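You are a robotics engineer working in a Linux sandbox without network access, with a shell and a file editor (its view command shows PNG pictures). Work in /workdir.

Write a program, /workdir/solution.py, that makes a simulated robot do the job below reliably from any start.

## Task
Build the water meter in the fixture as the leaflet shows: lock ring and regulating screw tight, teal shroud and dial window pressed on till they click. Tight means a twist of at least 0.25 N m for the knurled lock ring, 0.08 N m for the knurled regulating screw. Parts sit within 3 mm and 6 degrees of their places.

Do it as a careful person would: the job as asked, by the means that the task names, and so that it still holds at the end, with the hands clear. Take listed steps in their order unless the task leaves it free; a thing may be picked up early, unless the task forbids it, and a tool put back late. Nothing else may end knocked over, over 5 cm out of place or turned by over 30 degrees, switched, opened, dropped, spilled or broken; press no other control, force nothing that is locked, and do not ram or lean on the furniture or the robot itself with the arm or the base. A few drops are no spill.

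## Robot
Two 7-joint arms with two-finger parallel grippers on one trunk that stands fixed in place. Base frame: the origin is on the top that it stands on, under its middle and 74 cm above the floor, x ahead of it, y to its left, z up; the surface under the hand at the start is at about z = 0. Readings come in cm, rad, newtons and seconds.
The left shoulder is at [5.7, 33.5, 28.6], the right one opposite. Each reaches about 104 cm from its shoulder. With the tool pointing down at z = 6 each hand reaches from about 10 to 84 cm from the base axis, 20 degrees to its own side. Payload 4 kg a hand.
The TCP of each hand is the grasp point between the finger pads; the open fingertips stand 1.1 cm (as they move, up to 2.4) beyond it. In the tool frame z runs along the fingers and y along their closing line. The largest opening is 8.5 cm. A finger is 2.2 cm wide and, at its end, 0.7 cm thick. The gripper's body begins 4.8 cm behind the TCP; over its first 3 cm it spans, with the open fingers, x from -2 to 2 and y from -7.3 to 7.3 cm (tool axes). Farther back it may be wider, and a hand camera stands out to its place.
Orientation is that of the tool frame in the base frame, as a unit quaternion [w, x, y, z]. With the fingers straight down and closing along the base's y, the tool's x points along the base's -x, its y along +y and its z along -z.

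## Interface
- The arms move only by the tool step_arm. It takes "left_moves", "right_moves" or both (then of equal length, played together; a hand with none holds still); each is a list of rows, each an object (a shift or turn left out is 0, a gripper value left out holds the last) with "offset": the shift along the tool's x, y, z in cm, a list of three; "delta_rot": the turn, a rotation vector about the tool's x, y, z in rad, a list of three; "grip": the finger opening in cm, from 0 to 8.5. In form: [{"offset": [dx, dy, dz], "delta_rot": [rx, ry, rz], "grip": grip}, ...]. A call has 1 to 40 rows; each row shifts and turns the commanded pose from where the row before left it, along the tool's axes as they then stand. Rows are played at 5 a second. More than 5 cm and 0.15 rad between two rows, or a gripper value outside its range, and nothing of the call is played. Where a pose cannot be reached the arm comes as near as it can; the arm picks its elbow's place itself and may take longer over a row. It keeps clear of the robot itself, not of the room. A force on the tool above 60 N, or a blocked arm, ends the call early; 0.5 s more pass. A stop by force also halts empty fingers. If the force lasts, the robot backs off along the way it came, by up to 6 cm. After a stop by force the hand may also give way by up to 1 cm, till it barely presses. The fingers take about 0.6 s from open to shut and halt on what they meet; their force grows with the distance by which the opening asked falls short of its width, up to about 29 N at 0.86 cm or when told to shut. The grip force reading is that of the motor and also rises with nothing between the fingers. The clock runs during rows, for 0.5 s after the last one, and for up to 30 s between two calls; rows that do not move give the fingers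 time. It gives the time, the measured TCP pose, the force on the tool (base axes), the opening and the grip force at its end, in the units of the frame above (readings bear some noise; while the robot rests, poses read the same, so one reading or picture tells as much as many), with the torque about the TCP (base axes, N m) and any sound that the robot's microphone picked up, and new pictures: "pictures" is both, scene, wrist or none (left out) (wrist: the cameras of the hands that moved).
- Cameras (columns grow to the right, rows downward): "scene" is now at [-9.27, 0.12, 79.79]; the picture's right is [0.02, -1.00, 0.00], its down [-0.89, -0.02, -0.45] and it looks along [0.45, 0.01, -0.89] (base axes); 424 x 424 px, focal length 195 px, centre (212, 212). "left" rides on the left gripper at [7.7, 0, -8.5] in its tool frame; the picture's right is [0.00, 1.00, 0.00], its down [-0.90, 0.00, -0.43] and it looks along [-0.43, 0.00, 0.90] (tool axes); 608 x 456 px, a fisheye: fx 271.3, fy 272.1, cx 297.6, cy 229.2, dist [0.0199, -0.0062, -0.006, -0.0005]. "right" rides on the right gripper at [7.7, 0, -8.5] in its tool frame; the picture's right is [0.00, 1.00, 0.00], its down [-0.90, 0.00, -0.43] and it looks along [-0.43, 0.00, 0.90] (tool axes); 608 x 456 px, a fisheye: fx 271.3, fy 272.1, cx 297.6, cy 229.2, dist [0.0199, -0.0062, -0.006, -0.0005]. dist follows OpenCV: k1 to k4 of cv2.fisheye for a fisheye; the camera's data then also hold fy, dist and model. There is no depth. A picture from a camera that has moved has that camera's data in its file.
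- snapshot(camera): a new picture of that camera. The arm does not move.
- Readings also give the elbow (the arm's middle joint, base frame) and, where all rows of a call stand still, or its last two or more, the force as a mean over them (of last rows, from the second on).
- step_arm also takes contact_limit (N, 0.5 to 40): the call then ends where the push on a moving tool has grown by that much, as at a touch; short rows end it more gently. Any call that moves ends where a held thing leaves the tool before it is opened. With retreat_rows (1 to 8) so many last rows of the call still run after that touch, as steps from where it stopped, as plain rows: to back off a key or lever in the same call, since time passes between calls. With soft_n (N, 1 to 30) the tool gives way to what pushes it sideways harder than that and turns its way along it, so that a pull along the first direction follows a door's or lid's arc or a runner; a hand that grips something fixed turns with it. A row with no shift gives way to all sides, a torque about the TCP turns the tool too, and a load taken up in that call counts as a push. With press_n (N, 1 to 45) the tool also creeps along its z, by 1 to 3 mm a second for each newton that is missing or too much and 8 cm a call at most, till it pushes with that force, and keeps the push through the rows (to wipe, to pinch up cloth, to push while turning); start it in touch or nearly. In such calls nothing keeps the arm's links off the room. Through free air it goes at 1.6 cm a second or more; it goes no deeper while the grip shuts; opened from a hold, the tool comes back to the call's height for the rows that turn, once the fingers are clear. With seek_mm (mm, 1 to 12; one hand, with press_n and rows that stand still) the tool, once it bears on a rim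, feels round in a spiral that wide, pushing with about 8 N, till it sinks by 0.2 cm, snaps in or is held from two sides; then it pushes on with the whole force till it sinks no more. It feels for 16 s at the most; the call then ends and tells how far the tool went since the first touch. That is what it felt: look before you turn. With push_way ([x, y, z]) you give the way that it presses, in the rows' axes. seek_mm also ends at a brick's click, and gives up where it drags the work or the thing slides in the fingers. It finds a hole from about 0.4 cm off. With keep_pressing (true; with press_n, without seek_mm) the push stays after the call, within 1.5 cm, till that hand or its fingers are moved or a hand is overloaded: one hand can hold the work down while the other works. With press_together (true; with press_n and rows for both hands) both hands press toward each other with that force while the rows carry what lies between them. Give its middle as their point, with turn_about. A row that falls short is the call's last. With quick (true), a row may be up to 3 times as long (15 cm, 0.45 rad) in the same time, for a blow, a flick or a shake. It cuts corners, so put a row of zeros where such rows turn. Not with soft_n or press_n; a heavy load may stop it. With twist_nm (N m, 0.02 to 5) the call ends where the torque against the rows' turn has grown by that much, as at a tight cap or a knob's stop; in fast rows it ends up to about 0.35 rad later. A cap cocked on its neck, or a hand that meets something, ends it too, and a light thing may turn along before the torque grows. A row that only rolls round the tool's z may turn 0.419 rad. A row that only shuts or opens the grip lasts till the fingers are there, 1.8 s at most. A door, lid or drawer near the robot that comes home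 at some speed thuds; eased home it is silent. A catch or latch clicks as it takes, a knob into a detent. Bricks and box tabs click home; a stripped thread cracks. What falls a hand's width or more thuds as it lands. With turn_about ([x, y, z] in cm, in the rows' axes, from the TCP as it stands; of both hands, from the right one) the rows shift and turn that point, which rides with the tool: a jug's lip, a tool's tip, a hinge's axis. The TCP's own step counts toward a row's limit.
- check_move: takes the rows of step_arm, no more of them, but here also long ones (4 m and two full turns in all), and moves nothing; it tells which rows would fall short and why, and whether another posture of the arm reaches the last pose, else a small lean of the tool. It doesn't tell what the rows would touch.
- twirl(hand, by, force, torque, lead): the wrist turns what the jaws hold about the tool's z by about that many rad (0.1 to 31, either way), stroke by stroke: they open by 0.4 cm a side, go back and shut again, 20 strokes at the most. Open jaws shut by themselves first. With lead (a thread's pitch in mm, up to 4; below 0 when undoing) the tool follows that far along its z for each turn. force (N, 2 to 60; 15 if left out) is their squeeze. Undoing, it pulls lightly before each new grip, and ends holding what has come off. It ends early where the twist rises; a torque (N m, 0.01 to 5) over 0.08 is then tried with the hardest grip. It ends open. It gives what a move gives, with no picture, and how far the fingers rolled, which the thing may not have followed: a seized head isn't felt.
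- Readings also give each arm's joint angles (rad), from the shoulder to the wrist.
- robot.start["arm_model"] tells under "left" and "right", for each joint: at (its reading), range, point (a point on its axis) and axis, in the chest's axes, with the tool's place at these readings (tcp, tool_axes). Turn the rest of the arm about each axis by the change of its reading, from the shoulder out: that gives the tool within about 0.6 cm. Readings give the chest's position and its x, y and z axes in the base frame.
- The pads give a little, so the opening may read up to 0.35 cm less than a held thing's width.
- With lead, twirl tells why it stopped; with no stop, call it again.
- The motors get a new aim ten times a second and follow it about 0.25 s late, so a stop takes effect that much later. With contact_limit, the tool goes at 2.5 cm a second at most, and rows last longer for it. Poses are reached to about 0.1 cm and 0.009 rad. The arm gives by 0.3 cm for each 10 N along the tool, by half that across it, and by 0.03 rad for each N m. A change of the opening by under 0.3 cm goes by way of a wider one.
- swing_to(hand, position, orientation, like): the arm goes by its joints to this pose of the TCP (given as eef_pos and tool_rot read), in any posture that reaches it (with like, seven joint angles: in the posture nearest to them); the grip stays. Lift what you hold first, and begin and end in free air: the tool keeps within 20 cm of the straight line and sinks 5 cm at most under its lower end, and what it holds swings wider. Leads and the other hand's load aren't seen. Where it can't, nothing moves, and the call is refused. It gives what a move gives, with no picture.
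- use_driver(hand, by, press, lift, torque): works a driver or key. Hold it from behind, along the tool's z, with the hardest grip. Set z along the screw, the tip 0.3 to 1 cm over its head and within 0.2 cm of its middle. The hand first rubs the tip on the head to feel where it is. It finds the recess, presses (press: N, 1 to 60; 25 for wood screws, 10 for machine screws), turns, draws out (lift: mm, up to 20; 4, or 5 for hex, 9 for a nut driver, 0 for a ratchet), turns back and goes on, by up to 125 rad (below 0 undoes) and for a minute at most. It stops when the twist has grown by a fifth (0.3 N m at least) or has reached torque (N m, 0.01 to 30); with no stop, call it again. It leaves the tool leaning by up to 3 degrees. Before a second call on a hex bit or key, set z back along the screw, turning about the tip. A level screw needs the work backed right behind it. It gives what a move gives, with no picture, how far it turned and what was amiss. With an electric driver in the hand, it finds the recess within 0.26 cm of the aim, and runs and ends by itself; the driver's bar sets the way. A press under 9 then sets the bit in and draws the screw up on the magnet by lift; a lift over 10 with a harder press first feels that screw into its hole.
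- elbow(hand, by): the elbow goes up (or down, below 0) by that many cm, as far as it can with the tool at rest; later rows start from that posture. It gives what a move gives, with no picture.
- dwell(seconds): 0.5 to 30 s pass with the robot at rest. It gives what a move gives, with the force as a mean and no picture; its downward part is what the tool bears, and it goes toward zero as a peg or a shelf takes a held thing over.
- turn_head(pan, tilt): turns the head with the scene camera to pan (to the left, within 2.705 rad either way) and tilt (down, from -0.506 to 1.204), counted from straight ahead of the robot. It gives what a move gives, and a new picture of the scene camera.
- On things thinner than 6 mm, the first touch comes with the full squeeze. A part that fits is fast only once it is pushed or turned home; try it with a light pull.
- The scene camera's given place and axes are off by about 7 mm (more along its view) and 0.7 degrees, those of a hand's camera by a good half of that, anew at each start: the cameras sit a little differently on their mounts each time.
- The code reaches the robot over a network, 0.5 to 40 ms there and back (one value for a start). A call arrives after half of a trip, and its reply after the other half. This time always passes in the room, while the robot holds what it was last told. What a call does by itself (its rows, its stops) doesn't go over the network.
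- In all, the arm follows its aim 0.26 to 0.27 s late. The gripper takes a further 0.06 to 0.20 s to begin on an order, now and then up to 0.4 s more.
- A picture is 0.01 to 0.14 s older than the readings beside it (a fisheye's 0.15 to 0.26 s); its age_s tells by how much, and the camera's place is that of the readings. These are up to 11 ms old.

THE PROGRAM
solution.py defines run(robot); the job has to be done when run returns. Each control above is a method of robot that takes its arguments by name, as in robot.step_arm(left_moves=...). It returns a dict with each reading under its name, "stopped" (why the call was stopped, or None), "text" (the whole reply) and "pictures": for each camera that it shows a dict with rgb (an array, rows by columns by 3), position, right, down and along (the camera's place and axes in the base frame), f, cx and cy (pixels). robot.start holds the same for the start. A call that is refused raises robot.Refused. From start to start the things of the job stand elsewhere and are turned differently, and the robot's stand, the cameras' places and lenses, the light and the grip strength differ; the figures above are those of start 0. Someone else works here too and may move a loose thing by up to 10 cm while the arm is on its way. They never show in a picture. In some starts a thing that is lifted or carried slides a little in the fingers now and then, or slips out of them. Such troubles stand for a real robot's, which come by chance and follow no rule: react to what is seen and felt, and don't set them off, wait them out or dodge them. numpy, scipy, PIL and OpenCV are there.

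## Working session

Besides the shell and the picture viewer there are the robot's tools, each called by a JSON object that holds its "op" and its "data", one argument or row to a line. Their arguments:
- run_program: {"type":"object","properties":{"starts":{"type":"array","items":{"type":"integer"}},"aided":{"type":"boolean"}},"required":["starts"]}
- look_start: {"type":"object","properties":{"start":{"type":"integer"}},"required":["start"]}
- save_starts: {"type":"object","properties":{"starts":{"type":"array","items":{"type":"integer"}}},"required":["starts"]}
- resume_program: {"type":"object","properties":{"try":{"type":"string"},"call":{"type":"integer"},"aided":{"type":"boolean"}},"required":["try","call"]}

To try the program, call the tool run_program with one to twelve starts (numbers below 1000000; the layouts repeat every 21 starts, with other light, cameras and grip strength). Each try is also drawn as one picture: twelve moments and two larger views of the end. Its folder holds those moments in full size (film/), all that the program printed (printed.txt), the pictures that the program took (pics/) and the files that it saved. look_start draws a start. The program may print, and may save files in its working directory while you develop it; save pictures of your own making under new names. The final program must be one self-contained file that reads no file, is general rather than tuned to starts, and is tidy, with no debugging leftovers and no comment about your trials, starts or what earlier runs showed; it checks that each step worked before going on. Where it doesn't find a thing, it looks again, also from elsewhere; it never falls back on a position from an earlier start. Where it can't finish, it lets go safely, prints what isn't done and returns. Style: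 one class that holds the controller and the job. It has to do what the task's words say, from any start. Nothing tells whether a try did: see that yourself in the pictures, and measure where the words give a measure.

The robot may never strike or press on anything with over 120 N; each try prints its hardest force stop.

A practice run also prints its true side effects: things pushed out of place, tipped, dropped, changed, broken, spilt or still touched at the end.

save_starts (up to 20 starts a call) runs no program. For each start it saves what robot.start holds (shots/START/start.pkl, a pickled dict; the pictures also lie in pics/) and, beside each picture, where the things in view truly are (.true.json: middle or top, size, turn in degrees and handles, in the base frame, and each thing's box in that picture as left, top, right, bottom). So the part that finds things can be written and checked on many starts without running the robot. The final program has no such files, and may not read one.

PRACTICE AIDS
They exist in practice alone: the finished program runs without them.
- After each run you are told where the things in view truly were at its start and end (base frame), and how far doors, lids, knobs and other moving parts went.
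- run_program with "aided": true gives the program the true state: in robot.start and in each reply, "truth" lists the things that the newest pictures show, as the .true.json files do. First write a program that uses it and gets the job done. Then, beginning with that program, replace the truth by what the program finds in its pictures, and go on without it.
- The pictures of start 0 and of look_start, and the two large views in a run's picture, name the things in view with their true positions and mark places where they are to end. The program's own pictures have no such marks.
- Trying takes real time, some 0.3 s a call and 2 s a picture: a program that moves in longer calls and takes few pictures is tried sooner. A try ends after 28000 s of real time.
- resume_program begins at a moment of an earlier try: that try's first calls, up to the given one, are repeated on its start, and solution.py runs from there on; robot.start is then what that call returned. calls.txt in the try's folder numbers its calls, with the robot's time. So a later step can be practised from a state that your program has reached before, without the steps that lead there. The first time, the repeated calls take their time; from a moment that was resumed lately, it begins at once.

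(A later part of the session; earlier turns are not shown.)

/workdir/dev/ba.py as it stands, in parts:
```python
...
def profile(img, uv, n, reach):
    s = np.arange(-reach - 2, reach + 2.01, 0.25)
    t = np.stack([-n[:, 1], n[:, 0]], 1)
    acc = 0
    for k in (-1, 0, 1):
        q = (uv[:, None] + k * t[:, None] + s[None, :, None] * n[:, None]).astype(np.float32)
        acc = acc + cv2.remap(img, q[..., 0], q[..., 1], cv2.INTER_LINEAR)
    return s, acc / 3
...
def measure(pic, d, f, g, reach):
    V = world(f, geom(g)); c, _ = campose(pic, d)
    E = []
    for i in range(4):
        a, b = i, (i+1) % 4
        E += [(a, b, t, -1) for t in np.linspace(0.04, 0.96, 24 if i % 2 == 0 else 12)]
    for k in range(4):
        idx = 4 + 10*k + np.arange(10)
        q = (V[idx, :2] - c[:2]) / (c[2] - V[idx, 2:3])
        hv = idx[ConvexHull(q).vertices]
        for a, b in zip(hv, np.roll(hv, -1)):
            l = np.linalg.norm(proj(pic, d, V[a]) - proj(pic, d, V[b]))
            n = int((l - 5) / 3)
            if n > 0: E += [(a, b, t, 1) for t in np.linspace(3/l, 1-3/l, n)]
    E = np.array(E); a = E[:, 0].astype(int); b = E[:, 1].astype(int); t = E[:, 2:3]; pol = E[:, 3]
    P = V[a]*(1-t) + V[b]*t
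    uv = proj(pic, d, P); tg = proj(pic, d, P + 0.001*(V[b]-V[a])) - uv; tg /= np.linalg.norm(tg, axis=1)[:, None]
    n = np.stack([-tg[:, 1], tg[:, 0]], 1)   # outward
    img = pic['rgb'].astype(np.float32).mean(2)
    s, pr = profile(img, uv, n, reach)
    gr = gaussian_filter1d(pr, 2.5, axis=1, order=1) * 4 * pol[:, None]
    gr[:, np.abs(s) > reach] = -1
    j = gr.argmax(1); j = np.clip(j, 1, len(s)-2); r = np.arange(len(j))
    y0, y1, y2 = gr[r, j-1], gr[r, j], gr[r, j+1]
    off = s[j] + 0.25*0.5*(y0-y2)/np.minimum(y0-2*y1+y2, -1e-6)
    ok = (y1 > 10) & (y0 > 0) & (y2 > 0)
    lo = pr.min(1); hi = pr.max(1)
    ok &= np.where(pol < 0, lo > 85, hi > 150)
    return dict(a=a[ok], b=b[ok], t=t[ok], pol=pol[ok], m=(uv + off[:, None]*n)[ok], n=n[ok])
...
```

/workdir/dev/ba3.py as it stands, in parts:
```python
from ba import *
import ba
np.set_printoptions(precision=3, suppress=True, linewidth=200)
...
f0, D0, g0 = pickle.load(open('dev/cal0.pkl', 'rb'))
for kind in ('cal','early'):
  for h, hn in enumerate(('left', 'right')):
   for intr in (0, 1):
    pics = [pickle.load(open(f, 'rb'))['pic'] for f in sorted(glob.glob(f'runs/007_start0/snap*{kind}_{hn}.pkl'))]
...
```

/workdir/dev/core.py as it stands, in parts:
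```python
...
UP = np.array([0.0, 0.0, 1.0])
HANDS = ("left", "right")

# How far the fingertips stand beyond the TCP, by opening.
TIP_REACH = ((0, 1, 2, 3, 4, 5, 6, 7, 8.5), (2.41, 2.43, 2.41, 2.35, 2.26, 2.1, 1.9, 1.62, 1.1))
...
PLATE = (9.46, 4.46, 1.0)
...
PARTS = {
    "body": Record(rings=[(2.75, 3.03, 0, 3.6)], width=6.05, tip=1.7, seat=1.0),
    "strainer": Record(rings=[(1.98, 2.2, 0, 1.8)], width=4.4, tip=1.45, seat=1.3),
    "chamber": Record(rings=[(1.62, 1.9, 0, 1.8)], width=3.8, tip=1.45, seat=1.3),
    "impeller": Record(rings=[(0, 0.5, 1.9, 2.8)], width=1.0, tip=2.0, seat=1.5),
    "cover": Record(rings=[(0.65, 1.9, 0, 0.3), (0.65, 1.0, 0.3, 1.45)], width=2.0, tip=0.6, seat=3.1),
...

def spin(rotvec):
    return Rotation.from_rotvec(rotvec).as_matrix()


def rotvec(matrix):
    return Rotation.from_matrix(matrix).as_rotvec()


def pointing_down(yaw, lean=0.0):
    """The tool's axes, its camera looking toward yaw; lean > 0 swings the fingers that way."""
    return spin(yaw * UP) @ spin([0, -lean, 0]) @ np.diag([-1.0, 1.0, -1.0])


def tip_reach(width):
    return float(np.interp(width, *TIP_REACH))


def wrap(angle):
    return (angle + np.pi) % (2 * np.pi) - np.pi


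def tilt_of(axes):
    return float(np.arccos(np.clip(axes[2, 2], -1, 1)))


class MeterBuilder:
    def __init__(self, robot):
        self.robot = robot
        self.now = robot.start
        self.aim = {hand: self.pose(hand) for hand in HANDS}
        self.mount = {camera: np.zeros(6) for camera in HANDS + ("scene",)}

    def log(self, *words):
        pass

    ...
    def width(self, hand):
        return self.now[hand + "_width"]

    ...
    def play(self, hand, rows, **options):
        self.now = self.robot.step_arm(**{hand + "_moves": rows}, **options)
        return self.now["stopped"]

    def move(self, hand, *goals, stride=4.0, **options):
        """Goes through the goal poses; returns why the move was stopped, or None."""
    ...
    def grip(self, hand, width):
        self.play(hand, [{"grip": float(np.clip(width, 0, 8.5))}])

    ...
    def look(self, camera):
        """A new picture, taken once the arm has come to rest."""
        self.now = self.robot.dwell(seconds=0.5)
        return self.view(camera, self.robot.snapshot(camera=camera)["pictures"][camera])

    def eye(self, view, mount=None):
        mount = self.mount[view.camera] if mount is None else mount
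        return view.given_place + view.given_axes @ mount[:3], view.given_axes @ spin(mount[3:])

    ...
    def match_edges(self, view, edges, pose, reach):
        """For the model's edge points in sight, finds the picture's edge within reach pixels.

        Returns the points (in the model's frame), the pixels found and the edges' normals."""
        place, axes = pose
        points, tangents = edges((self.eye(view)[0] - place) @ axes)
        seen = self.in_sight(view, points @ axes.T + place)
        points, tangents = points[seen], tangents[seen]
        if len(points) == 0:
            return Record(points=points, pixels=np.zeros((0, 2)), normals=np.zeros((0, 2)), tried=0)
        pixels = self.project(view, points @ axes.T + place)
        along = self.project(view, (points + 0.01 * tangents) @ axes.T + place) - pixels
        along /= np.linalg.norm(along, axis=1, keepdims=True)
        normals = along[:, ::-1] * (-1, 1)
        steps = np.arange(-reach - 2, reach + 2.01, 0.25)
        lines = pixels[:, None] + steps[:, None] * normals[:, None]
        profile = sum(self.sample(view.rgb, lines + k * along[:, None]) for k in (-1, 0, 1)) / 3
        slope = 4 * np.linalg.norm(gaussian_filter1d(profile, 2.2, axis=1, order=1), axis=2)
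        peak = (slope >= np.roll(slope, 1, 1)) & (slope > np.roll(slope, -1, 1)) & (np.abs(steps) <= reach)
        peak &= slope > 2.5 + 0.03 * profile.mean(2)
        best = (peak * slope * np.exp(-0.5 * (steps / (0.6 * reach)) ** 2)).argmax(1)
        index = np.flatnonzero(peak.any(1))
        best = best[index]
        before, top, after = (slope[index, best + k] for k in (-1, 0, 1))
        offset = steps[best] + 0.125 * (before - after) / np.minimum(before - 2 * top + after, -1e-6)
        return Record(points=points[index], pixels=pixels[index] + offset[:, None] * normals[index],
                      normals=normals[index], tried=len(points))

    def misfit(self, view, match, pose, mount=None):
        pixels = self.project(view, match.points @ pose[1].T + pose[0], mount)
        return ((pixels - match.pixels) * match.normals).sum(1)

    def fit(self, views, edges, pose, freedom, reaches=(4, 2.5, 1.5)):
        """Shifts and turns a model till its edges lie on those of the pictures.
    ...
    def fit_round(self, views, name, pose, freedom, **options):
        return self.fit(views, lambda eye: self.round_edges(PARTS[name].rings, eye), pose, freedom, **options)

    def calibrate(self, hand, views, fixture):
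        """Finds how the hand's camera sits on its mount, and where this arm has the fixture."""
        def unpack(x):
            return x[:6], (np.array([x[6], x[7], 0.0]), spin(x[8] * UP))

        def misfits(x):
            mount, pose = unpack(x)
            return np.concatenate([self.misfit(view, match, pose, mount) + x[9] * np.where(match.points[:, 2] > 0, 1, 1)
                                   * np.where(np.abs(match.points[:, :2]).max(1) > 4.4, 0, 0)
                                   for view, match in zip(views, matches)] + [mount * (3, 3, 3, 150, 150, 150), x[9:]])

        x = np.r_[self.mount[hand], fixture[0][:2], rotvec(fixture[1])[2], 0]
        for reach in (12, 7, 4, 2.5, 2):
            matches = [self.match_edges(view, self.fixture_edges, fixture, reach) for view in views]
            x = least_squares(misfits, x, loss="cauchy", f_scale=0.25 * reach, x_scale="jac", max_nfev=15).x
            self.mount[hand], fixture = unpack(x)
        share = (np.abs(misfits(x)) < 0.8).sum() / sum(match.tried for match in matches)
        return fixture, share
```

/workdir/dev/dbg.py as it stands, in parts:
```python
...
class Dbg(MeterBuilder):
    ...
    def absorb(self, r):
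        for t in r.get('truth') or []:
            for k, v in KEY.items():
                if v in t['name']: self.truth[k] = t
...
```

View /workdir/pics/a.png

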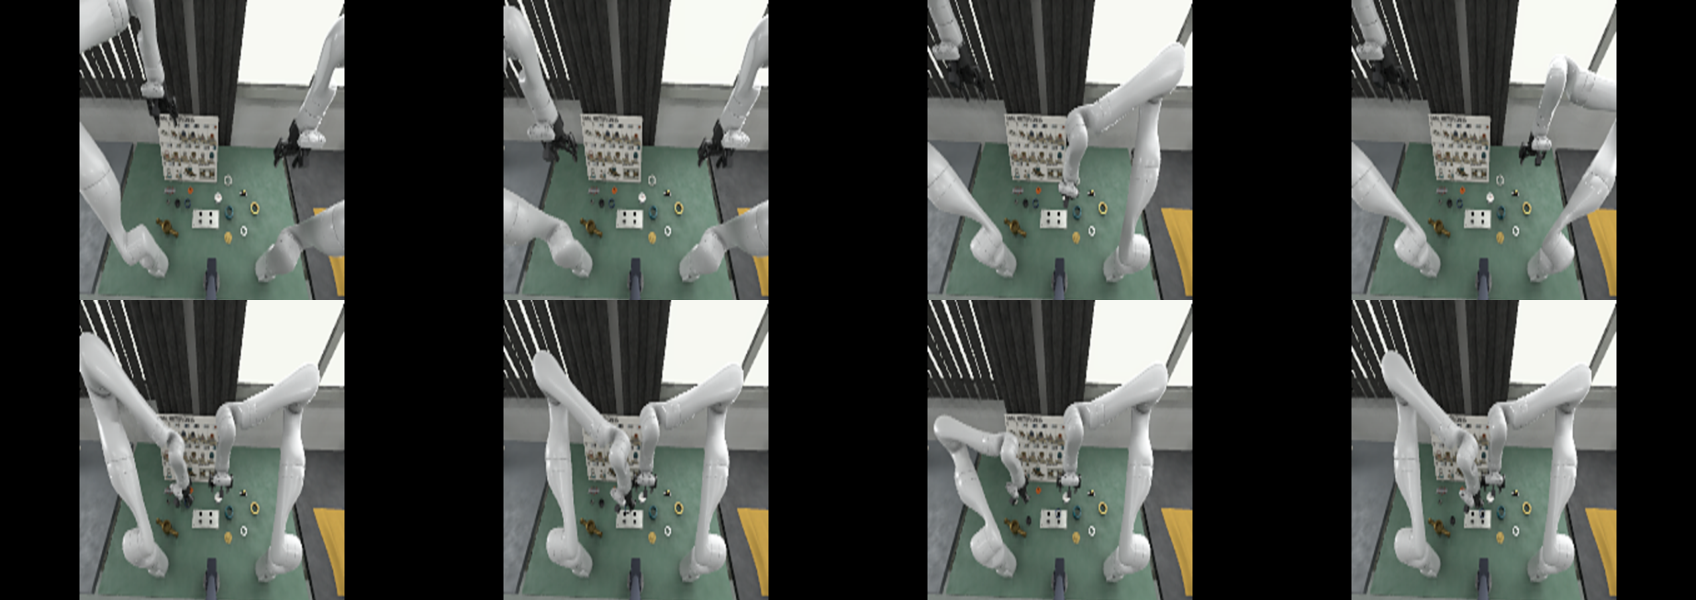

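```bash
cd /workdir; cat > dev/t7.py <<'EOF'
def run(robot):
    b = Dbg(robot)
    def st(h):
        print('    q', b.now[h + '_joint angles'], 'elbow', b.now[h + '_elbow'], [l for l in b.now['text'].split('\n') if 'allow' in l or 'short' in l or 'reach' in l])
    def chk(h, *goals):
        rows = []; p, A = b.aim[h]
        for q, B in goals:
            rows.append({'offset': (A.T @ (q - p)).tolist(), 'delta_rot': rotvec(A.T @ B).tolist()}); p, A = q, B
        print('  chk', robot.check_move(**{h + '_moves': rows})['text'])
    def go(h, x, y, z, yaw, lean=0):
        g = (np.array([x, y, z], float), pointing_down(np.radians(yaw), np.radians(lean)))
        chk(h, g); b.move(h, g); st(h)
    st('left'); st('right')
    go('left', 50, 45, 42, 0)
    go('right', 30, -10, 24, 0)
    go('right', 28, 5, 10, 0)
    go('right', 28, 5, 10, 60)
    go('right', 28, 5, 10, -60)
    go('right', 32, -36, 34, 0)
    go('right', 32, -36, 18, 0)
    go('right', 28, 0, 18, 0)
    go('right', 22, 31.8, 18, -23)
    go('right', 22, 31.8, 8, -23)
    go('right', 22, 31.8, 18, 60)
    go('right', 28, 0, 18, 60)
    go('right', 22, -22, 18, 30, -15)
    go('right', 22, -22, 6, 30, -15)
    go('right', 18, -36, 18, -10, -25)
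    go('right', 18, -36, 6, -10, -25)
    go('right', 32, -36, 34, 0)
EOF
cat dev/core.py dev/dbg.py dev/t7.py > solution.py
```

```text
(no output)
```

{"op": "run_program", "data": {
  "starts": [0],
  "aided": true
}}

```text
start 0: the program ran to its end; ended at 35 s after 34 calls; force stops 0; side effects: none; picture: runs/010_start0/film.png
truly, at the start (base frame, cm): brass meter body middle [22.0, 31.8, 1.8], turned -113.0 degrees; blue strainer ring middle [35.0, 18.9, 0.9], turned -53.0 degrees; black measuring chamber middle [34.9, 26.6, 0.9], turned -83.0 degrees; white impeller middle [35.3, 34.0, 1.4], turned -101.0 degrees; orange chamber cover middle [42.7, 17.8, 0.7], turned -93.0 degrees; red seal ring middle [41.9, 33.7, 1.0], turned -99.0 degrees; brass sealing plate middle [19.2, -11.2, 0.7], turned -78.0 degrees; steel shield ring middle [22.2, -22.2, 0.5], turned -79.0 degrees; dial register middle [37.7, -4.0, 1.6], turned -96.0 degrees; knurled lock ring middle [33.4, -31.2, 1.1], turned -78.0 degrees; teal shroud middle [30.9, -12.1, 1.4], turned -93.0 degrees; white dial window middle [49.2, -12.0, 0.7], turned -64.0 degrees; knurled regulating screw middle [42.0, -24.0, 1.8], turned -90.0 degrees; leaflet middle [57.7, 18.2, 13.3], turned -91.0 degrees
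truly, at the end (base frame, cm): brass meter body middle [22.0, 31.8, 1.8], turned -113.0 degrees; blue strainer ring middle [35.0, 18.9, 0.9], turned -53.0 degrees; black measuring chamber middle [34.9, 26.6, 0.9], turned -83.0 degrees; white impeller middle [35.3, 34.0, 1.4], turned -101.0 degrees; orange chamber cover middle [42.7, 17.8, 0.7], turned -93.0 degrees; red seal ring middle [41.9, 33.7, 1.0], turned -99.0 degrees; brass sealing plate middle [19.2, -11.2, 0.7], turned -78.0 degrees; steel shield ring middle [22.2, -22.2, 0.5], turned -79.0 degrees; dial register middle [37.7, -4.0, 1.6], turned -96.0 degrees; knurled lock ring middle [33.4, -31.2, 1.1], turned -78.0 degrees; teal shroud middle [30.9, -12.1, 1.4], turned -93.0 degrees; white dial window middle [49.2, -12.0, 0.7], turned -64.0 degrees; knurled regulating screw middle [42.0, -24.0, 1.8], turned -90.0 degrees; leaflet middle [57.7, 18.2, 13.3], turned -91.0 degrees
lder); short by 37.1 cm and 1.047 rad; another posture of the arm reaches the last pose)
[24] move right [22.  31.8 18. ] miss [  6.68 -36.52   0.16] [   1.19    0.45 -105.32] F [0.1, 0.0, -0.1] None
    q [3.06, -0.738, 1.656, 2.005, 0.806, 1.187, 1.401] elbow [33.91, -34.17, 60.32] ['right hand out of reach, approached as far as the arm can: row 1 (row 1: joint 1 at its end (1 is at the shoulder); short by 3.4 cm and 0.105 rad)', "right joints allow a turn about the tool's z of: [4.538, -1.745]"]
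  chk right hand would fall short: row 1 (row 1: joint 1 at its end (1 is at the shoulder); short by 4.7 cm and 1.03 rad; another posture of the arm reaches the last pose)
[25] move right [28.  0. 18.] miss [ 0.67 -4.6   0.18] [  1.19   0.44 -99.12] F [0.4, -0.4, -0.4] None
    q [3.061, -0.754, 1.644, 2.002, 0.819, 1.203, 1.449] elbow [34.15, -34.12, 59.71] ['right hand out of reach, approached as far as the arm can: row 1 (row 1: joint 1 at its end (1 is at the shoulder); short by 0.4 cm and 0.07 rad)', "right joints allow a turn about the tool's z of: [4.538, -1.745]"]
  chk every row is in reach
[26] move right [ 22. -22.  18.] miss [ 0.19  0.16 -0.12] [ 0.73 -0.45  0.2 ] F [-0.3, -0.1, 0.4] None
    q [2.641, -0.929, 1.304, 2.265, 0.668, 1.428, 1.936] elbow [35.72, -47.89, 54.6] ["right joints allow a turn about the tool's z of: [6.109, -1.745]"]
  chk every row is in reach
[28] move right [ 22. -22.   6.] miss [-0.14 -0.05 -0.1 ] [0.18 0.05 0.28] F [0.0, 0.4, -0.4] None
    q [2.808, -1.115, 1.676, 2.436, 1.054, 1.194, 1.747] elbow [41.71, -44.08, 47.67] ["right joints allow a turn about the tool's z of: [5.411, -1.745]"]
  chk every row is in reach
[31] move right [ 18. -36.  18.] miss [ 0.22  0.03 -0.08] [ 0.59 -0.78  0.07] F [-0.1, -0.2, -0.6] None
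    q [1.976, -0.197, 2.142, 2.347, 0.161, 1.126, 3.005] elbow [10.57, -39.59, 69.88] ["right joints allow a turn about the tool's z of: [6.283, -1.047]"]
  chk every row is in reach
[32] move right [ 18. -36.   6.] miss [-0.04  0.06 -0.07] [ 0.5   0.88 -0.09] F [0.6, 0.7, -0.2] None
    q [2.356, -0.639, 2.471, 2.491, 0.583, 0.689, 2.541] elbow [24.54, -49.34, 62.35] ["right joints allow a turn about the tool's z of: [6.109, -1.745]"]
  chk every row is in reach
[35] move right [ 32. -36.  34.] miss [0.24 0.14 0.3 ] [-0.6  0.   0.4] F [-0.2, -0.2, -0.3] None
    q [1.367, -0.394, 1.03, 1.871, 0.342, 1.491, 2.742] elbow [3.5, -48.41, 67.75] ["right joints allow a turn about the tool's z of: [6.283, -1.222]"]
```

```bash
cd /workdir; R=$(ls -d runs/* | tail -1); cat $R/printed.txt | cut -c1-330 | head -30
```

```text
    q [-0.496, 0.414, -1.002, 1.4, 0.347, 1.513, 2.656] elbow [20.09, 41.48, 67.12] []
    q [-0.482, 0.517, -1.096, 1.475, 0.461, 1.428, 2.515] elbow [23.67, -43.12, 65.46] []
  chk every row is in reach
[3] move left [50. 45. 42.] miss [-0.07 -0.25 -0.02] [0.2 0.  0. ] F [0.1, -0.2, -0.2] None
    q [-0.791, 0.511, -1.044, 1.044, 0.45, 1.799, 3.058] elbow [19.58, 47.81, 65.73] ["left joints allow a turn about the tool's z of: [0.349, -6.283]"]
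  chk every row is in reach
[4] move right [ 30. -10.  24.] miss [-0.05  0.02  0.01] [-0.4 -0.4  0. ] F [-0.5, -0.3, 0.3] None
    q [-0.152, 0.325, -1.161, 1.918, 0.339, 1.115, 2.0] elbow [18.72, -35.91, 68.69] ["right joints allow a turn about the tool's z of: [5.411, -2.094]"]
  chk every row is in reach
[6] move right [28.  5. 10.] miss [ 0.15  0.03 -0.1 ] [-0.4  0.   0. ] F [-0.3, -0.3, 0.6] None
    q [0.524, 0.737, -0.813, 1.805, 0.672, 0.904, 1.494] elbow [30.55, -19.7, 60.26] ["right joints allow a turn about the tool's z of: [6.109, -1.92]"]
  chk every row is in reach
[8] move right [28.  5. 10.] miss [0.03 0.02 0.1 ] [0.52 0.3  0.18] F [-0.6, 0.6, 0.0] None
    q [0.4, 0.855, -1.066, 1.808, 0.873, 1.031, 2.374] elbow [35.3, -21.63, 56.74] ["right joints allow a turn about the tool's z of: [6.283, -0.873]"]
  chk every row is in reach
[12] move right [28.  5. 10.] miss [-0.05  0.    0.1 ] [ 0.1   0.17 -0.18] F [-0.6, 0.1, 0.4] None
    q [0.682, 0.639, -0.538, 1.815, 0.433, 0.808, 0.654] elbow [25.98, -17.72, 62.58] ["right joints allow a turn about the tool's z of: [5.061, -2.967]"]
  chk every row is in reach
[17] move right [ 32. -36.  34.] miss [0.04 0.08 0.05] [0.6 0.  0.2] F [0.2, 0.4, 0.1] None
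    q [0.822, -0.199, 0.771, 1.876, 0.136, 1.41, 3.061] elbow [0.63, -39.35, 70.0] ["right joints allow a turn about the tool's z of: [6.283, 0.0]"]
  chk every row is in reach
[19] move right [ 32. -36.  18.] miss [-0.01 -0.1  -0.06] [ 0.   0.6 -0.2] F [0.0, 0.6, 0.6] None
    q [1.778, -0.241, 1.763, 2.274, 0.318, 0.85, 2.916] elbow [9.36, -42.07, 69.48] ["right joints allow a turn about the tool's z of: [6.283, -1.571]"]
  chk right hand would fall short: row 1 (row 1: joint 1 at its end (1 is at the shoulder); short by 5.0 cm and 0.0 rad; another posture of the arm reaches the last pose)
[22] move right [28.  0. 18.] miss [ 0.58 -5.09  0.06] [ 0.2 -0.2 -0.8] F [0.6, -0.3, 0.3] None
    q [3.058, -0.766, 1.63, 2.011, 0.829, 1.22, 1.37] elbow [34.67, -34.08, 59.23] ['right hand out of reach, approached as far as the arm can: row 9 (row 9: joint 1 at its end (1 is at the shoulder); short by 1.5 cm and 0.0 rad)', "right joints allow a turn about the tool's z of: [4.538, -1.745]"]
  chk right hand would fall short: row 1 (row 1: joint 1 at its end (1 is at the shoulder); short by 37.4 cm and 0.401 rad; another posture of the arm reaches the last pose)
[22] move right [22.  31.8 18. ] miss [  6.58 -36.92   0.06] [-0.04 -0.2  39.54] F [0.0, -0.3, 0.2] None
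    q [3.058, -0.764, 1.63, 2.011, 0.829, 1.218, 1.372] elbow [34.67, -34.08, 59.23] ['right hand out of reach, approached as far as the arm can: row 1 (row 1: joint 1 at its end (1 is at the shoulder); short by 3.7 cm and 0.035 rad)', "right joints allow a turn about the tool's z of: [4.538, -1.745]"]
  chk right hand would fall short: row 1 (row 1: joint 1 at its end (1 is at the shoulder); short by 38.8 cm and 0.401 rad; another posture of the arm reaches the last pose)
```

```bash
cd /workdir; sed -e 's/img = pic\[.rgb.\].astype(np.float32).mean(2)/img = (255*(pic["rgb"].astype(np.float32)\/255)**GAM).mean(2).astype(np.float32)/' -e 's/lo > 85, hi > 150/lo > 255*(85\/255)**GAM, hi > 255*(150\/255)**GAM/' dev/ba.py > dev/bag.py; for g in 1.6 2.2; do sed -i "/^GAM/d; 1a GAM=$g" dev/bag.py; sed -e 's/from ba import/from bag import/; s/^import ba$/import bag as ba/' -e "s/('cal','early')/('cal',)/; s/in (0, 1):/in (0,):/" dev/ba3.py > dev/ba4.py; echo gamma $g; python3 dev/ba4.py | grep -v float64; done
```

```text
gamma 1.6
cal left 0.149 [27.53   4.938 -1.569 -0.    -0.001 -0.001] 
  D [-0.156 -0.399  0.46 ] [-0.004  0.286 -0.259] 
  g [9.427 4.434 1.103 2.807 4.6   1.258 2.391 2.802 3.33  1.558] [ 0.023  0.42   0.    -0.    -0.    -0.   ]
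cal right 0.15 [27.538  5.088 -1.574 -0.    -0.001  0.   ] 
  D [-0.128 -0.145  0.368] [ 0.444  0.242 -0.421] 
  g [9.444 4.443 1.047 2.803 4.608 1.257 2.395 2.825 3.287 1.56 ] [ 0.025  0.644  0.    -0.    -0.     0.   ]
gamma 2.2
cal left 0.149 [27.53   4.938 -1.569 -0.    -0.    -0.001] 
  D [-0.158 -0.399  0.464] [-0.005  0.293 -0.261] 
  g [9.42  4.426 1.104 2.807 4.599 1.257 2.39  2.81  3.333 1.557] [ 0.007  0.298  0.    -0.    -0.    -0.   ]
cal right 0.146 [27.538  5.088 -1.574 -0.    -0.001  0.   ] 
  D [-0.129 -0.145  0.371] [ 0.447  0.246 -0.427] 
  g [9.441 4.437 1.048 2.804 4.606 1.256 2.397 2.828 3.286 1.56 ] [-0.095  0.4    0.    -0.    -0.     0.   ]
```

```bash
cd /workdir; python3 - <<'EOF'
s = open('dev/core.py').read()
old = s[s.index("        before, top, after = (slope"):s.index("    def misfit(self")]
new = '''        # Blur mixes light linearly, so that is the scale on which an edge's middle is true.
        light = (profile[index] / 255) ** 2.2
        slope = np.linalg.norm(gaussian_filter1d(light, 2.2, axis=1, order=1), axis=2)
        best = (slope * (np.abs(steps - steps[best, None]) < 0.8)).argmax(1)
        each = np.arange(len(index))
        before, top, after = (slope[each, best + k] for k in (-1, 0, 1))
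        offset = steps[best] + 0.125 * np.clip((before - after) / np.minimum(before - 2 * top + after, -1e-9), -1, 1)
        contrast = (light[each, best + 5] - light[each, best - 5]).mean(1)
        return Record(points=points[index], pixels=pixels[index] + offset[:, None] * normals[index],
                      normals=normals[index], contrast=contrast, tried=len(points))

'''
s = s.replace(old, new)
s = s.replace("normals=np.zeros((0, 2)), tried=0)", "normals=np.zeros((0, 2)), contrast=0, tried=0)")
old = s[s.index("    def calibrate(self"):]
new = '''    def calibrate(self, hand, views, fixture):
        """Finds how the hand's camera sits on its mount, and where this arm has the fixture."""
        def misfits(x):
            pose, glare = (x[6:9], spin(x[9] * UP)), x[10]
            edges = [self.misfit(view, match, pose, x[:6]) - glare * match.contrast
                     for view, match in zip(views, matches)]
            return np.concatenate(edges + [x[:6] * (1, 1, 1, 50, 50, 50), [5 * x[8], 0.2 * glare]])

        x = np.r_[self.mount[hand], fixture[0], rotvec(fixture[1])[2], 0]
        for reach in (12, 7, 4, 2.5, 2):
            matches = [self.match_edges(view, self.fixture_edges, fixture, reach) for view in views]
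            x = least_squares(misfits, x, loss="cauchy", f_scale=0.25 * reach, x_scale="jac", max_nfev=15).x
            self.mount[hand], fixture = x[:6], (x[6:9], spin(x[9] * UP))
        self.log("calibrated", hand, x[:3], np.degrees(x[3:6]), x[6:], np.median(np.abs(misfits(x))))
        return fixture, (np.abs(misfits(x)) < 0.8).sum() / sum(match.tried for match in matches)

    # ------------------------------------------------------------------ planning

    def shoulder(self, hand):
        return np.array(self.robot.start["chest position"]) + self.robot.start["arm_model"][hand]["point"][1]

    def posture(self, hand, pose):
        """Rough joint angles for a pose, with the elbow straight up; None where it is out of reach."""
        place, axes = pose
        wrist = place - HAND_LENGTH * axes[:, 2] - self.shoulder(hand)
        span, bearing = np.linalg.norm(wrist), np.arctan2(wrist[1], wrist[0])
        if not 25.5 < span < UPPER_ARM + FOREARM - 1.2:
            return None
        lift = np.arcsin(wrist[2] / span) + np.arccos((UPPER_ARM ** 2 + span ** 2 - FOREARM ** 2) / (2 * UPPER_ARM * span))
        bend = np.arccos((span ** 2 - UPPER_ARM ** 2 - FOREARM ** 2) / (2 * UPPER_ARM * FOREARM))
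        outward = axes[:2, 2] @ wrist[:2] / np.linalg.norm(wrist[:2])
        side = 1 if hand == "right" else -1
        roll = side * (np.arctan2(-axes[0, 1], axes[1, 1]) - bearing)
        return np.array([side * bearing, np.pi / 2 - lift, 0, bend, 0,
                         np.pi / 2 + lift - bend - np.arcsin(outward), wrap(np.pi / 2 + roll)])

    def strain(self, hand, pose):
        """How awkward a pose is for the arm: 0 for easy ones, infinite for those to keep out of.

        With the upper arm upright the arm flips over into a posture that soon ends at a joint's limit."""
        joints = self.posture(hand, pose)
        if joints is None or joints[1] < 0.1 or abs(joints[5]) > 1.9 or not -2.0 < joints[6] < 2.7:
            return np.inf
        return 8 * max(0.3 - joints[1], 0) + 3 * max(joints[6] - 1.9, 0, -1.2 - joints[6]) + 2 * max(0.6 - joints[3], 0)

    def clearance(self, pose, opening, ignore=None):
        """The least gap between the hand at a pose and the things around it."""
        gap, tip = opening / 2, tip_reach(opening)
        balls = [(x, side * y, z, radius) for side in (-1, 1) for x, y, z, radius in (
            (-0.75, gap + 0.35, tip - 0.35, 0.4), (0.75, gap + 0.35, tip - 0.35, 0.4),
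            (-0.45, gap + 0.75, tip - 1.3, 0.7), (0.45, gap + 0.75, tip - 1.3, 0.7),
            (0, gap + 1.0, tip - 3.0, 1.2), (0, gap + 1.3, tip - 5.0, 1.8), (0, 5.2, -6.5, 2.2))]
        balls += [(0, 0, -z, 4.8) for z in range(10, 34, 4)] + [(7.7, 0, -9.5, 3.0)]
        balls = np.array(balls)
        points = balls[:, :3] @ pose[1].T + pose[0]

        def to_box(frame, middle, half):
            return np.linalg.norm(np.maximum(np.abs((points - frame[0]) @ frame[1] - middle) - half, 0), axis=1)

        def to_post(place, radius, height):
            beside = np.linalg.norm(points[:, :2] - place[:2], axis=1) - radius
            return np.hypot(np.maximum(beside, 0), np.maximum(points[:, 2] - height, 0))

        gaps = [to_post(self.shoulder(hand), 6.5, 33) for hand in HANDS] + [to_post(np.array([-2, 0]), 6.5, 80)]
        if ignore != "meter":
            gaps += [to_box(self.fixture, 0, PLATE), to_box(self.fixture, 0, (8.5, 2.4, 4.4)),
                     to_post(self.fixture[0], 3.05, self.tower)]
        for name, (place, axes) in self.loose.items():
            if name != ignore:
                gaps.append(to_post(place, PARTS[name].radius, place[2] + PARTS[name].rings[-1][3]))
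            if name == "body":
                gaps.append(to_box((place, axes), 0, (8.5, 1.25, 3.0)))
        if self.leaflet is not None:
            u, v, z = ((points - self.leaflet[0]) @ self.leaflet[1]).T
            front = z * np.sin(LEAFLET_LEAN) - v * np.cos(LEAFLET_LEAN)
            gaps.append(np.max([front, np.abs(u) - LEAFLET[0] / 2, z - 27, v - 20], axis=0) - 1.0)
        return float((np.min(gaps, axis=0) - balls[:, 3]).min())

    def in_reach(self, hand, goals):
        rows, (place, axes) = [], self.aim[hand]
        for goal_place, goal_axes in goals:
            rows.append({"offset": (axes.T @ (goal_place - place)).tolist(),
                         "delta_rot": rotvec(axes.T @ goal_axes).tolist()})
            place, axes = goal_place, goal_axes
        text = self.robot.check_move(**{hand + "_moves": rows})["text"]
        if "short" in text:
            self.log("check", text)
        return "short" not in text

    def route(self, hand, start, goal, below=2.5):
        """Waypoints from one pose to another that keep what hangs below the TCP over all things.

        The hand turns the way that its last joint allows, and rounds its shoulder and the leaflet."""
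        roll = [self.posture(hand, pose) for pose in (start, goal)]
        turn = spin(0 * UP)
        total = rotvec(goal[1] @ start[1].T)
        if roll[0] is not None and roll[1] is not None:
            side = 1 if hand == "right" else -1
            yaw = side * (roll[1][6] - roll[0][6] + roll[1][0] - roll[0][0])
        else:
            yaw = total[2]
        rest = rotvec(spin(-yaw * UP) @ goal[1] @ start[1].T)
        count = int(max(np.linalg.norm(goal[0] - start[0]) / 6, abs(yaw) / 0.5, 1)) + 1
        points = []
        for share in np.linspace(0, 1, count + 1):
            place = start[0] + share * (goal[0] - start[0])
            axes = spin(share * yaw * UP) @ spin(share * rest) @ start[1]
            near = np.linalg.norm((place - self.fixture[0])[:2]) < 14
            place[2] = max(place[2], below + 1.5 + (max(self.tower, 4.6) if near else 3.6))
            if 0 < share < 1:
                away = (place - HAND_LENGTH * axes[:, 2] - self.shoulder(hand)) * (1, 1, 0)
                for _ in range(12):
                    joints = self.posture(hand, (place, axes))
                    if np.linalg.norm(away) > 45 or joints is not None and joints[1] > 0.22:
                        break
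                    place = place + away / np.linalg.norm(away)
                while self.clearance((place, axes), 8.5) < 0.7 and place[2] < 36:
                    place = place + UP
            points.append((place, axes))
        return points + [goal]

    def go(self, hand, *goals, stride=4.0):
        """A move through free air; it has to arrive."""
        stopped = self.move(hand, *goals, stride=stride)
        if stopped or np.linalg.norm(self.pose(hand)[0] - goals[-1][0]) > 0.6:
            raise RuntimeError(f"the {hand} hand did not get where it should ({stopped or 'out of reach'})")

    def travel(self, hand, goal, below=2.5, stride=4.0):
        self.go(hand, *self.route(hand, self.aim[hand], goal, below), stride=stride)

    def trim(self, hand, goal, within=0.035, tries=5):
        """Corrects the last fraction of a millimetre."""
        for _ in range(tries):
            miss = goal[0] - self.pose(hand)[0]
            if np.hypot(miss[0], miss[1]) < within and abs(miss[2]) < 2 * within:
                break
            place, axes = self.aim[hand]
            self.play(hand, [{"offset": (axes.T @ miss * 0.8).tolist()}])
            self.aim[hand] = place + 0.8 * miss, axes
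        self.log("trim", _, self.pose(hand)[0] - goal[0])

    def park_pose(self, hand):
        """Up and out to its own side, but not behind the leaflet."""
        side = 1 if hand == "left" else -1
        for bearing in (0.6, 0.3, 0.0):
            place = self.shoulder(hand) * (1, 1, 0) + spin(side * bearing * UP) @ (48, 0, 34)
            if self.fixture is None or (place - self.fixture[0]) @ self.fixture[1][:, 1] < 36:
                break
        return place, pointing_down(side * (bearing + 0.5))

    def swing(self, hand, pose):
        """Takes the arm to a high pose by its joints, which also mends an awkward posture."""
        x, y, z, w = Rotation.from_matrix(pose[1]).as_quat()
        self.now = self.robot.swing_to(hand=hand, position=pose[0].tolist(), orientation=[w, x, y, z],
                                       like=self.posture(hand, pose).tolist())
        self.aim[hand] = self.pose(hand)
        self.log("swing", hand, self.aim[hand][0] - pose[0], self.now[hand + "_joint angles"], self.now[hand + "_elbow"])

    def park(self, hand):
        goal = self.park_pose(hand)
        if np.linalg.norm(self.pose(hand)[0] - goal[0]) > 3:
            self.travel(hand, goal)
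        if self.now[hand + "_joint angles"][1] < 0.15:
            self.swing(hand, goal)

    def take_over(self, hand):
        self.park(HANDS[1 - HANDS.index(hand)])

    def grasp_pose(self, name, pose, yaw, lean):
        part, axes = PARTS[name], pointing_down(yaw, lean)
        tips = pose[0] + (part.tip + part.raise_by * abs(np.sin(lean))) * UP
        return tips - tip_reach(part.width) * axes[:, 2], axes

    def grasps(self, name, pose):
        """The ways to take a part, as (cost, hand, yaw, lean), the best first."""
        part, found = PARTS[name], []
        across = np.arctan2(pose[1][1, 0], pose[1][0, 0]) + np.pi / 2
        for hand in HANDS:
            crossing = max(pose[0][1] * (1 if hand == "right" else -1), 0)
            for yaw in across + np.radians(np.arange(0, 360, 15)):
                for lean in np.radians((0, -8, 8, -15, 15, -21, 21, -26, 26, 30)):
                    place, axes = self.grasp_pose(name, pose, yaw, lean)
                    cost = max(self.strain(hand, (place + rise * UP, axes)) for rise in (0, HOVER))
                    if cost == np.inf:
                        continue
                    gap = self.clearance((place, axes), part.width + 1.2, name)
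                    cost += 10 * max(0.6 - gap, 0) + (lean != 0) * (2 + 6 * abs(lean))
                    cost += crossing / 25 + 0.3 * (hand != self.active) + 0.2 * abs(self.posture(hand, (place, axes))[6] - 0.8)
                    if name == "body":
                        cost += 3 * abs(np.cos(yaw - across))
                    if gap > 0.05:
                        found.append((cost, hand, yaw, lean))
        return sorted(found)
'''
s = s.replace(old, new)
s = s.replace('''# How far the fingertips''', '''UPPER_ARM, FOREARM, HAND_LENGTH = 42.1, 31.4, 31.0
HOVER = 5.0
LEAFLET, LEAFLET_LEAN = (42.0, 29.7), np.radians(26)

# How far the fingertips''')
s = s.replace('''

def spin(''', '''for part in PARTS.values():
    part.radius, part.raise_by = max(r[1] for r in part.rings), 0.6
PARTS["impeller"].radius = 1.5


def spin(''', 1)
s = s.replace('''("scene",)}
''', '''("scene",)}
        self.fixture = self.leaflet = self.active = None
        self.loose, self.tower = {}, 0.0
''')
s = s.replace("cost += 3 * abs(np.cos(yaw - across))", "cost += 3 * abs(np.sin(yaw - across))")
open('dev/core.py', 'w').write(s)
EOF
cat > dev/t6.py <<'EOF'
class T(Dbg):
    def setup(self):
        b = self; b.absorb(b.robot.start)
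        b.fixture = (np.array([27.5, 5, 0.]), spin(-np.pi / 2 * UP))
        t = b.truth['leaflet']; A = spin(np.radians(t['yaw']) * UP)
        b.leaflet = (np.array([*t['centre'][:2], 0]) - 9.65 * A[:, 1], A)
        b.fix = {}
    def refresh(self, names):
        for k in names:
            t = self.truth[k]
            self.loose[k] = (np.array([*t['centre'][:2], t['foot_top_z'][0] if k in ('seal', 'screw') else 0.]), spin(np.radians(t['yaw']) * UP))
    def cal(self, hand):
        b = self; b.take_over(hand); views = []
        F = b.fixture; d = F[0] - b.shoulder(hand); az = np.arctan2(d[1], d[0]); sd = 1 if hand == 'right' else -1
        for roll, lean, z in [(-50, 0, 15), (0, -20, 8), (0, 0, 8), (-60, 15, 9), (-120, 0, 8)]:
            b.travel(hand, (F[0] + z * UP, pointing_down(az + sd * np.radians(roll), np.radians(lean))), below=1)
            views.append(b.look(hand, 'cal'))
        b.fix[hand], share = b.calibrate(hand, views, F)
        print(hand, b.fix[hand][0], share)
    def pick(self, name, force=0):
        b = self; part = PARTS[name]; pose = b.loose[name]
        G = b.grasps(name, pose); print(name, [(round(c, 2), h, round(np.degrees(wrap(y))), round(np.degrees(l))) for c, h, y, l in G[:4]])
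        if name == 'seal': G = [g for g in G if abs(np.cos(g[2])) < 0.2]
        _, hand, yaw, lean = G[0]
        b.take_over(hand); b.active = hand
        p, R = b.grasp_pose(name, pose, yaw, lean)
        b.grip(hand, 8.5)
        b.travel(hand, (p + HOVER * UP, R))
        pose, share = b.fit_round([b.look(hand, name + '_above')], name, pose, (.5, .5, 0, 0, 0, 0))
        print(name, 'fit', pose[0], share)
        p, R = b.grasp_pose(name, pose, yaw, lean)
        b.grip(hand, part.width + 1.2)
        b.go(hand, (p + 0.6 * UP, R), stride=1.5)
        b.move(hand, (p, R), stride=0.3, contact_limit=5)
        b.trim(hand, (p, R), within=0.05)
        b.grip(hand, part.width - force if force else 0)
        pose, share = b.fit_round([b.look(hand, name + '_grip')], name, pose, (.5, .5, 0, 0, 0, 0))
        p, A = b.pose(hand); off = A.T @ (pose[0] - p)
        print(name, 'width', b.width(hand), 'in hand', off, share)
        del b.loose[name]
        b.go(hand, (p + 1.5 * UP, R), stride=0.5)
        return hand, yaw, lean, off, A.T @ pose[1]
    def bring(self, name, held, yaw2, spot=0.0):
        b = self; part = PARTS[name]; hand, yaw, lean, off, rel = held
        R2 = pointing_down(yaw2, lean); goal = b.fix[hand][0] + b.fix[hand][1][:, 0] * spot
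        def at(z): return (goal + z * UP - R2 @ off, R2)
        b.travel(hand, at(max(b.tower, 4.6) + 5.5), below=off[2], stride=3)
        v = b.look(hand, name + '_hover')
        p, A = b.pose(hand)
        q, share = b.fit_round([v], name, (p + A @ off, A @ rel), (.5, .5, .3, .1, .1, 0))
        print(name, 'in hand now', A.T @ (q[0] - p), np.degrees(tilt_of(q[1])), share, 'w', b.width(hand))
        q, share = b.fit([v], b.fixture_edges, b.fix[hand], (.2, .2, .2, 0, 0, .02))
        print('  fixture', q[0] - b.fix[hand][0], share)
        if name != 'body':
            q, share = b.fit_round([v], 'body', (b.fix[hand][0] + UP, np.eye(3)), (.2, .2, 0, 0, 0, 0))
            print('  body', q[0] - b.fix[hand][0], share)
        return at
    def lower(self, name, held, at, entry, z):
        b = self; hand, off = held[0], held[3]
        b.go(hand, at(entry + 1.5), stride=2)
        b.move(hand, at(entry + 0.3), stride=0.4, contact_limit=6)
        b.trim(hand, at(entry + 0.3))
        b.move(hand, at(z - 0.6), stride=0.1, contact_limit=6)
        p, A = b.pose(hand); print(name, 'part at', p + A @ off - b.fix[hand][0], 'tips', p[2] - tip_reach(b.width(hand)), b.now[hand + '_force'])
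        b.look(hand, name + '_down')
    def leave(self, name, hand):
        b = self; p, R = b.aim[hand]
        b.move(hand, (p + 0.06 * UP, R))
        b.grip(hand, b.width(hand) + 0.5)
        b.go(hand, (p + 3 * UP, R), stride=1)
        b.grip(hand, 8.5)
        b.go(hand, (p * [1, 1, 0] + (b.tower + 6) * UP - 4 * R[:, 0] * [1, 1, 0], R))
        b.look(hand, name + '_done')
        print(name, 'TRUTH', b.truth[name]['centre'], b.truth[name]['foot_top_z'], b.truth[name]['tilt'], b.truth[name]['yaw'])
def run(robot):
    b = T(robot); b.setup(); b.refresh(PARTS)
    for h in ('left', 'right'): b.cal(h)
    h = b.pick('body')
    at = b.bring('body', h, h[1] - np.radians(b.truth['body']['yaw']) - np.pi / 2 if False else rotvec(b.fix[h[0]][1])[2] + h[1] - BY)
    b.lower('body', h, at, 3.2, 1.0); b.tower = 4.6; b.leave('body', h[0])
    for name, entry in (('strainer', 3.3), ('chamber', 3.3), ('impeller', 3.2), ('cover', 4.4), ('seal', 4.7), ('plate', 4.7), ('shield', 5.0)):
        h = b.pick(name)
        at = b.bring(name, h, -0.5 if h[0] == 'left' else 0.5)
        b.lower(name, h, at, entry, PARTS[name].seat); b.leave(name, h[0])
BY = np.radians(-113)
EOF
cat dev/core.py dev/dbg.py dev/t6.py > solution.py
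cat > dev/show.sh <<'EOF'
R=${1:-$(ls -d /workdir/runs/* | tail -1)}; grep -v "None$" $R/printed.txt | cut -c1-${2:-200}
EOF
```

```text
(no output)
```

{"op": "run_program", "data": {
  "starts": [0],
  "aided": true
}}

```text
start 0: the program crashed; ended at 246 s after 210 calls; force stops 0; side effects: none; picture: runs/011_start0/film.png
truly, at the start (base frame, cm): brass meter body middle [22.0, 31.8, 1.8], turned -113.0 degrees; blue strainer ring middle [35.0, 18.9, 0.9], turned -53.0 degrees; black measuring chamber middle [34.9, 26.6, 0.9], turned -83.0 degrees; white impeller middle [35.3, 34.0, 1.4], turned -101.0 degrees; orange chamber cover middle [42.7, 17.8, 0.7], turned -93.0 degrees; red seal ring middle [41.9, 33.7, 1.0], turned -99.0 degrees; brass sealing plate middle [19.2, -11.2, 0.7], turned -78.0 degrees; steel shield ring middle [22.2, -22.2, 0.5], turned -79.0 degrees; dial register middle [37.7, -4.0, 1.6], turned -96.0 degrees; knurled lock ring middle [33.4, -31.2, 1.1], turned -78.0 degrees; teal shroud middle [30.9, -12.1, 1.4], turned -93.0 degrees; white dial window middle [49.2, -12.0, 0.7], turned -64.0 degrees; knurled regulating screw middle [42.0, -24.0, 1.8], turned -90.0 degrees; leaflet middle [57.7, 18.2, 13.3], turned -91.0 degrees
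truly, at the end (base frame, cm): brass meter body middle [27.5, 5.1, 2.8], turned -91.0 degrees; orange chamber cover middle [26.4, 4.9, 5.3], turned -146.0 degrees; red seal ring middle [40.5, 27.9, 0.6], turned -141.0 degrees; brass sealing plate middle [19.2, -11.2, 0.7], turned -78.0 degrees; steel shield ring middle [22.2, -22.2, 0.5], turned -79.0 degrees; dial register middle [37.7, -4.0, 1.6], turned -96.0 degrees; knurled lock ring middle [33.4, -31.2, 1.1], turned -78.0 degrees; teal shroud middle [30.9, -12.1, 1.4], turned -93.0 degrees; white dial window middle [49.2, -12.0, 0.7], turned -64.0 degrees; knurled regulating screw middle [42.0, -24.0, 1.8], turned -90.0 degrees; leaflet middle [57.7, 18.2, 13.3], turned -91.0 degrees
 move left [27.52  5.06  5.57] miss [-0.26 -0.2   2.29] [-1.31  0.54 -0.3 ] F [0.0, 0.6, 0.5] stopped in row 4 (left hand): the force on the tool changed 
cover part at [-0.28 -0.23  4.79] tips 5.446400000000001 [0.0, 0.6, 0.5]
[220] move left [27.26  4.86  7.92] miss [ 0.03 -0.02  0.07] [-0.05 -0.19 -0.24] F [0.7, 0.9, 0.1] None
[222] move left [27.26  4.86 10.86] miss [-0.03  0.02  0.01] [-0.1  -0.39  0.  ] F [0.1, 1.1, -0.6] None
[224] move left [30.76  2.93 10.6 ] miss [ 0.1  -0.01  0.09] [-0.2   0.05 -0.05] F [-0.2, 0.8, 0.5] None
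cover TRUTH [26.4, 4.9, 5.3] [4.2, 6.3] 7 -146.0
seal [(np.float64(0.02), 'left', 51, 0), (np.float64(0.03), 'left', 36, 0), (np.float64(0.07), 'left', 66, 0), (np.float64(0.08), 'left', 21, 0)]
[231] move left [41.9  33.7   7.76] miss [ 0.08  0.02 -0.11] [-0.3  -0.26  0.14] F [-0.4, 0.7, 0.2] None
seal fit [41.88 33.67  0.8 ] 0.7239583333333334
[234] move left [41.88 33.67  3.36] miss [0.08 0.06 0.05] [-0.3  -0.26 -0.02] F [0.2, 0.0, 0.1] None
[236] move left [41.88 33.67  2.76] miss [ 0.02 -0.05  0.04] [-0.3  -0.26  0.14] F [-0.1, -0.7, 0.5] None
[239] trim 4 [ 0.03 -0.07  0.01]
seal width 5.17 in hand [-0.14 -0.04  1.97] 0.445859872611465
[243] move left [41.92 33.61  4.27] miss [ 0.02 -0.01  0.02] [-0.41  0.17  0.14] F [0.9, 0.1, -0.2] None
[246] move left [27.42  5.03 12.13] miss [ 8.4  16.66 -4.42] [  0.36  -0.31 111.76] F [0.1, 0.3, 0.9] stopped in row 10 (left hand): the held thing left the tool;
Traceback (most recent call last):
  File "solution.py", line 602, in run
    at = b.bring(name, h, -0.5 if h[0] == 'left' else 0.5)
  File "solution.py", line 566, in bring
    b.travel(hand, at(max(b.tower, 4.6) + 5.5), below=off[2], stride=3)
    ~~~~~~~~^^^^^^^^^^^^^^^^^^^^^^^^^^^^^^^^^^^^^^^^^^^^^^^^^^^^^^^^^^^
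  File "solution.py", line 429, in travel
    self.go(hand, *self.route(hand, self.aim[hand], goal, below), stride=stride)
    ~~~~~~~^^^^^^^^^^^^^^^^^^^^^^^^^^^^^^^^^^^^^^^^^^^^^^^^^^^^^^^^^^^^^^^^^^^^^
  File "solution.py", line 426, in go
    raise RuntimeError(f"the {hand} hand did not get where it should ({stopped or 'out of reach'})")
RuntimeError: the left hand did not get where it should (stopped in row 10 (left hand): the held thing left the tool; the commanded pose is now the measured one)
```

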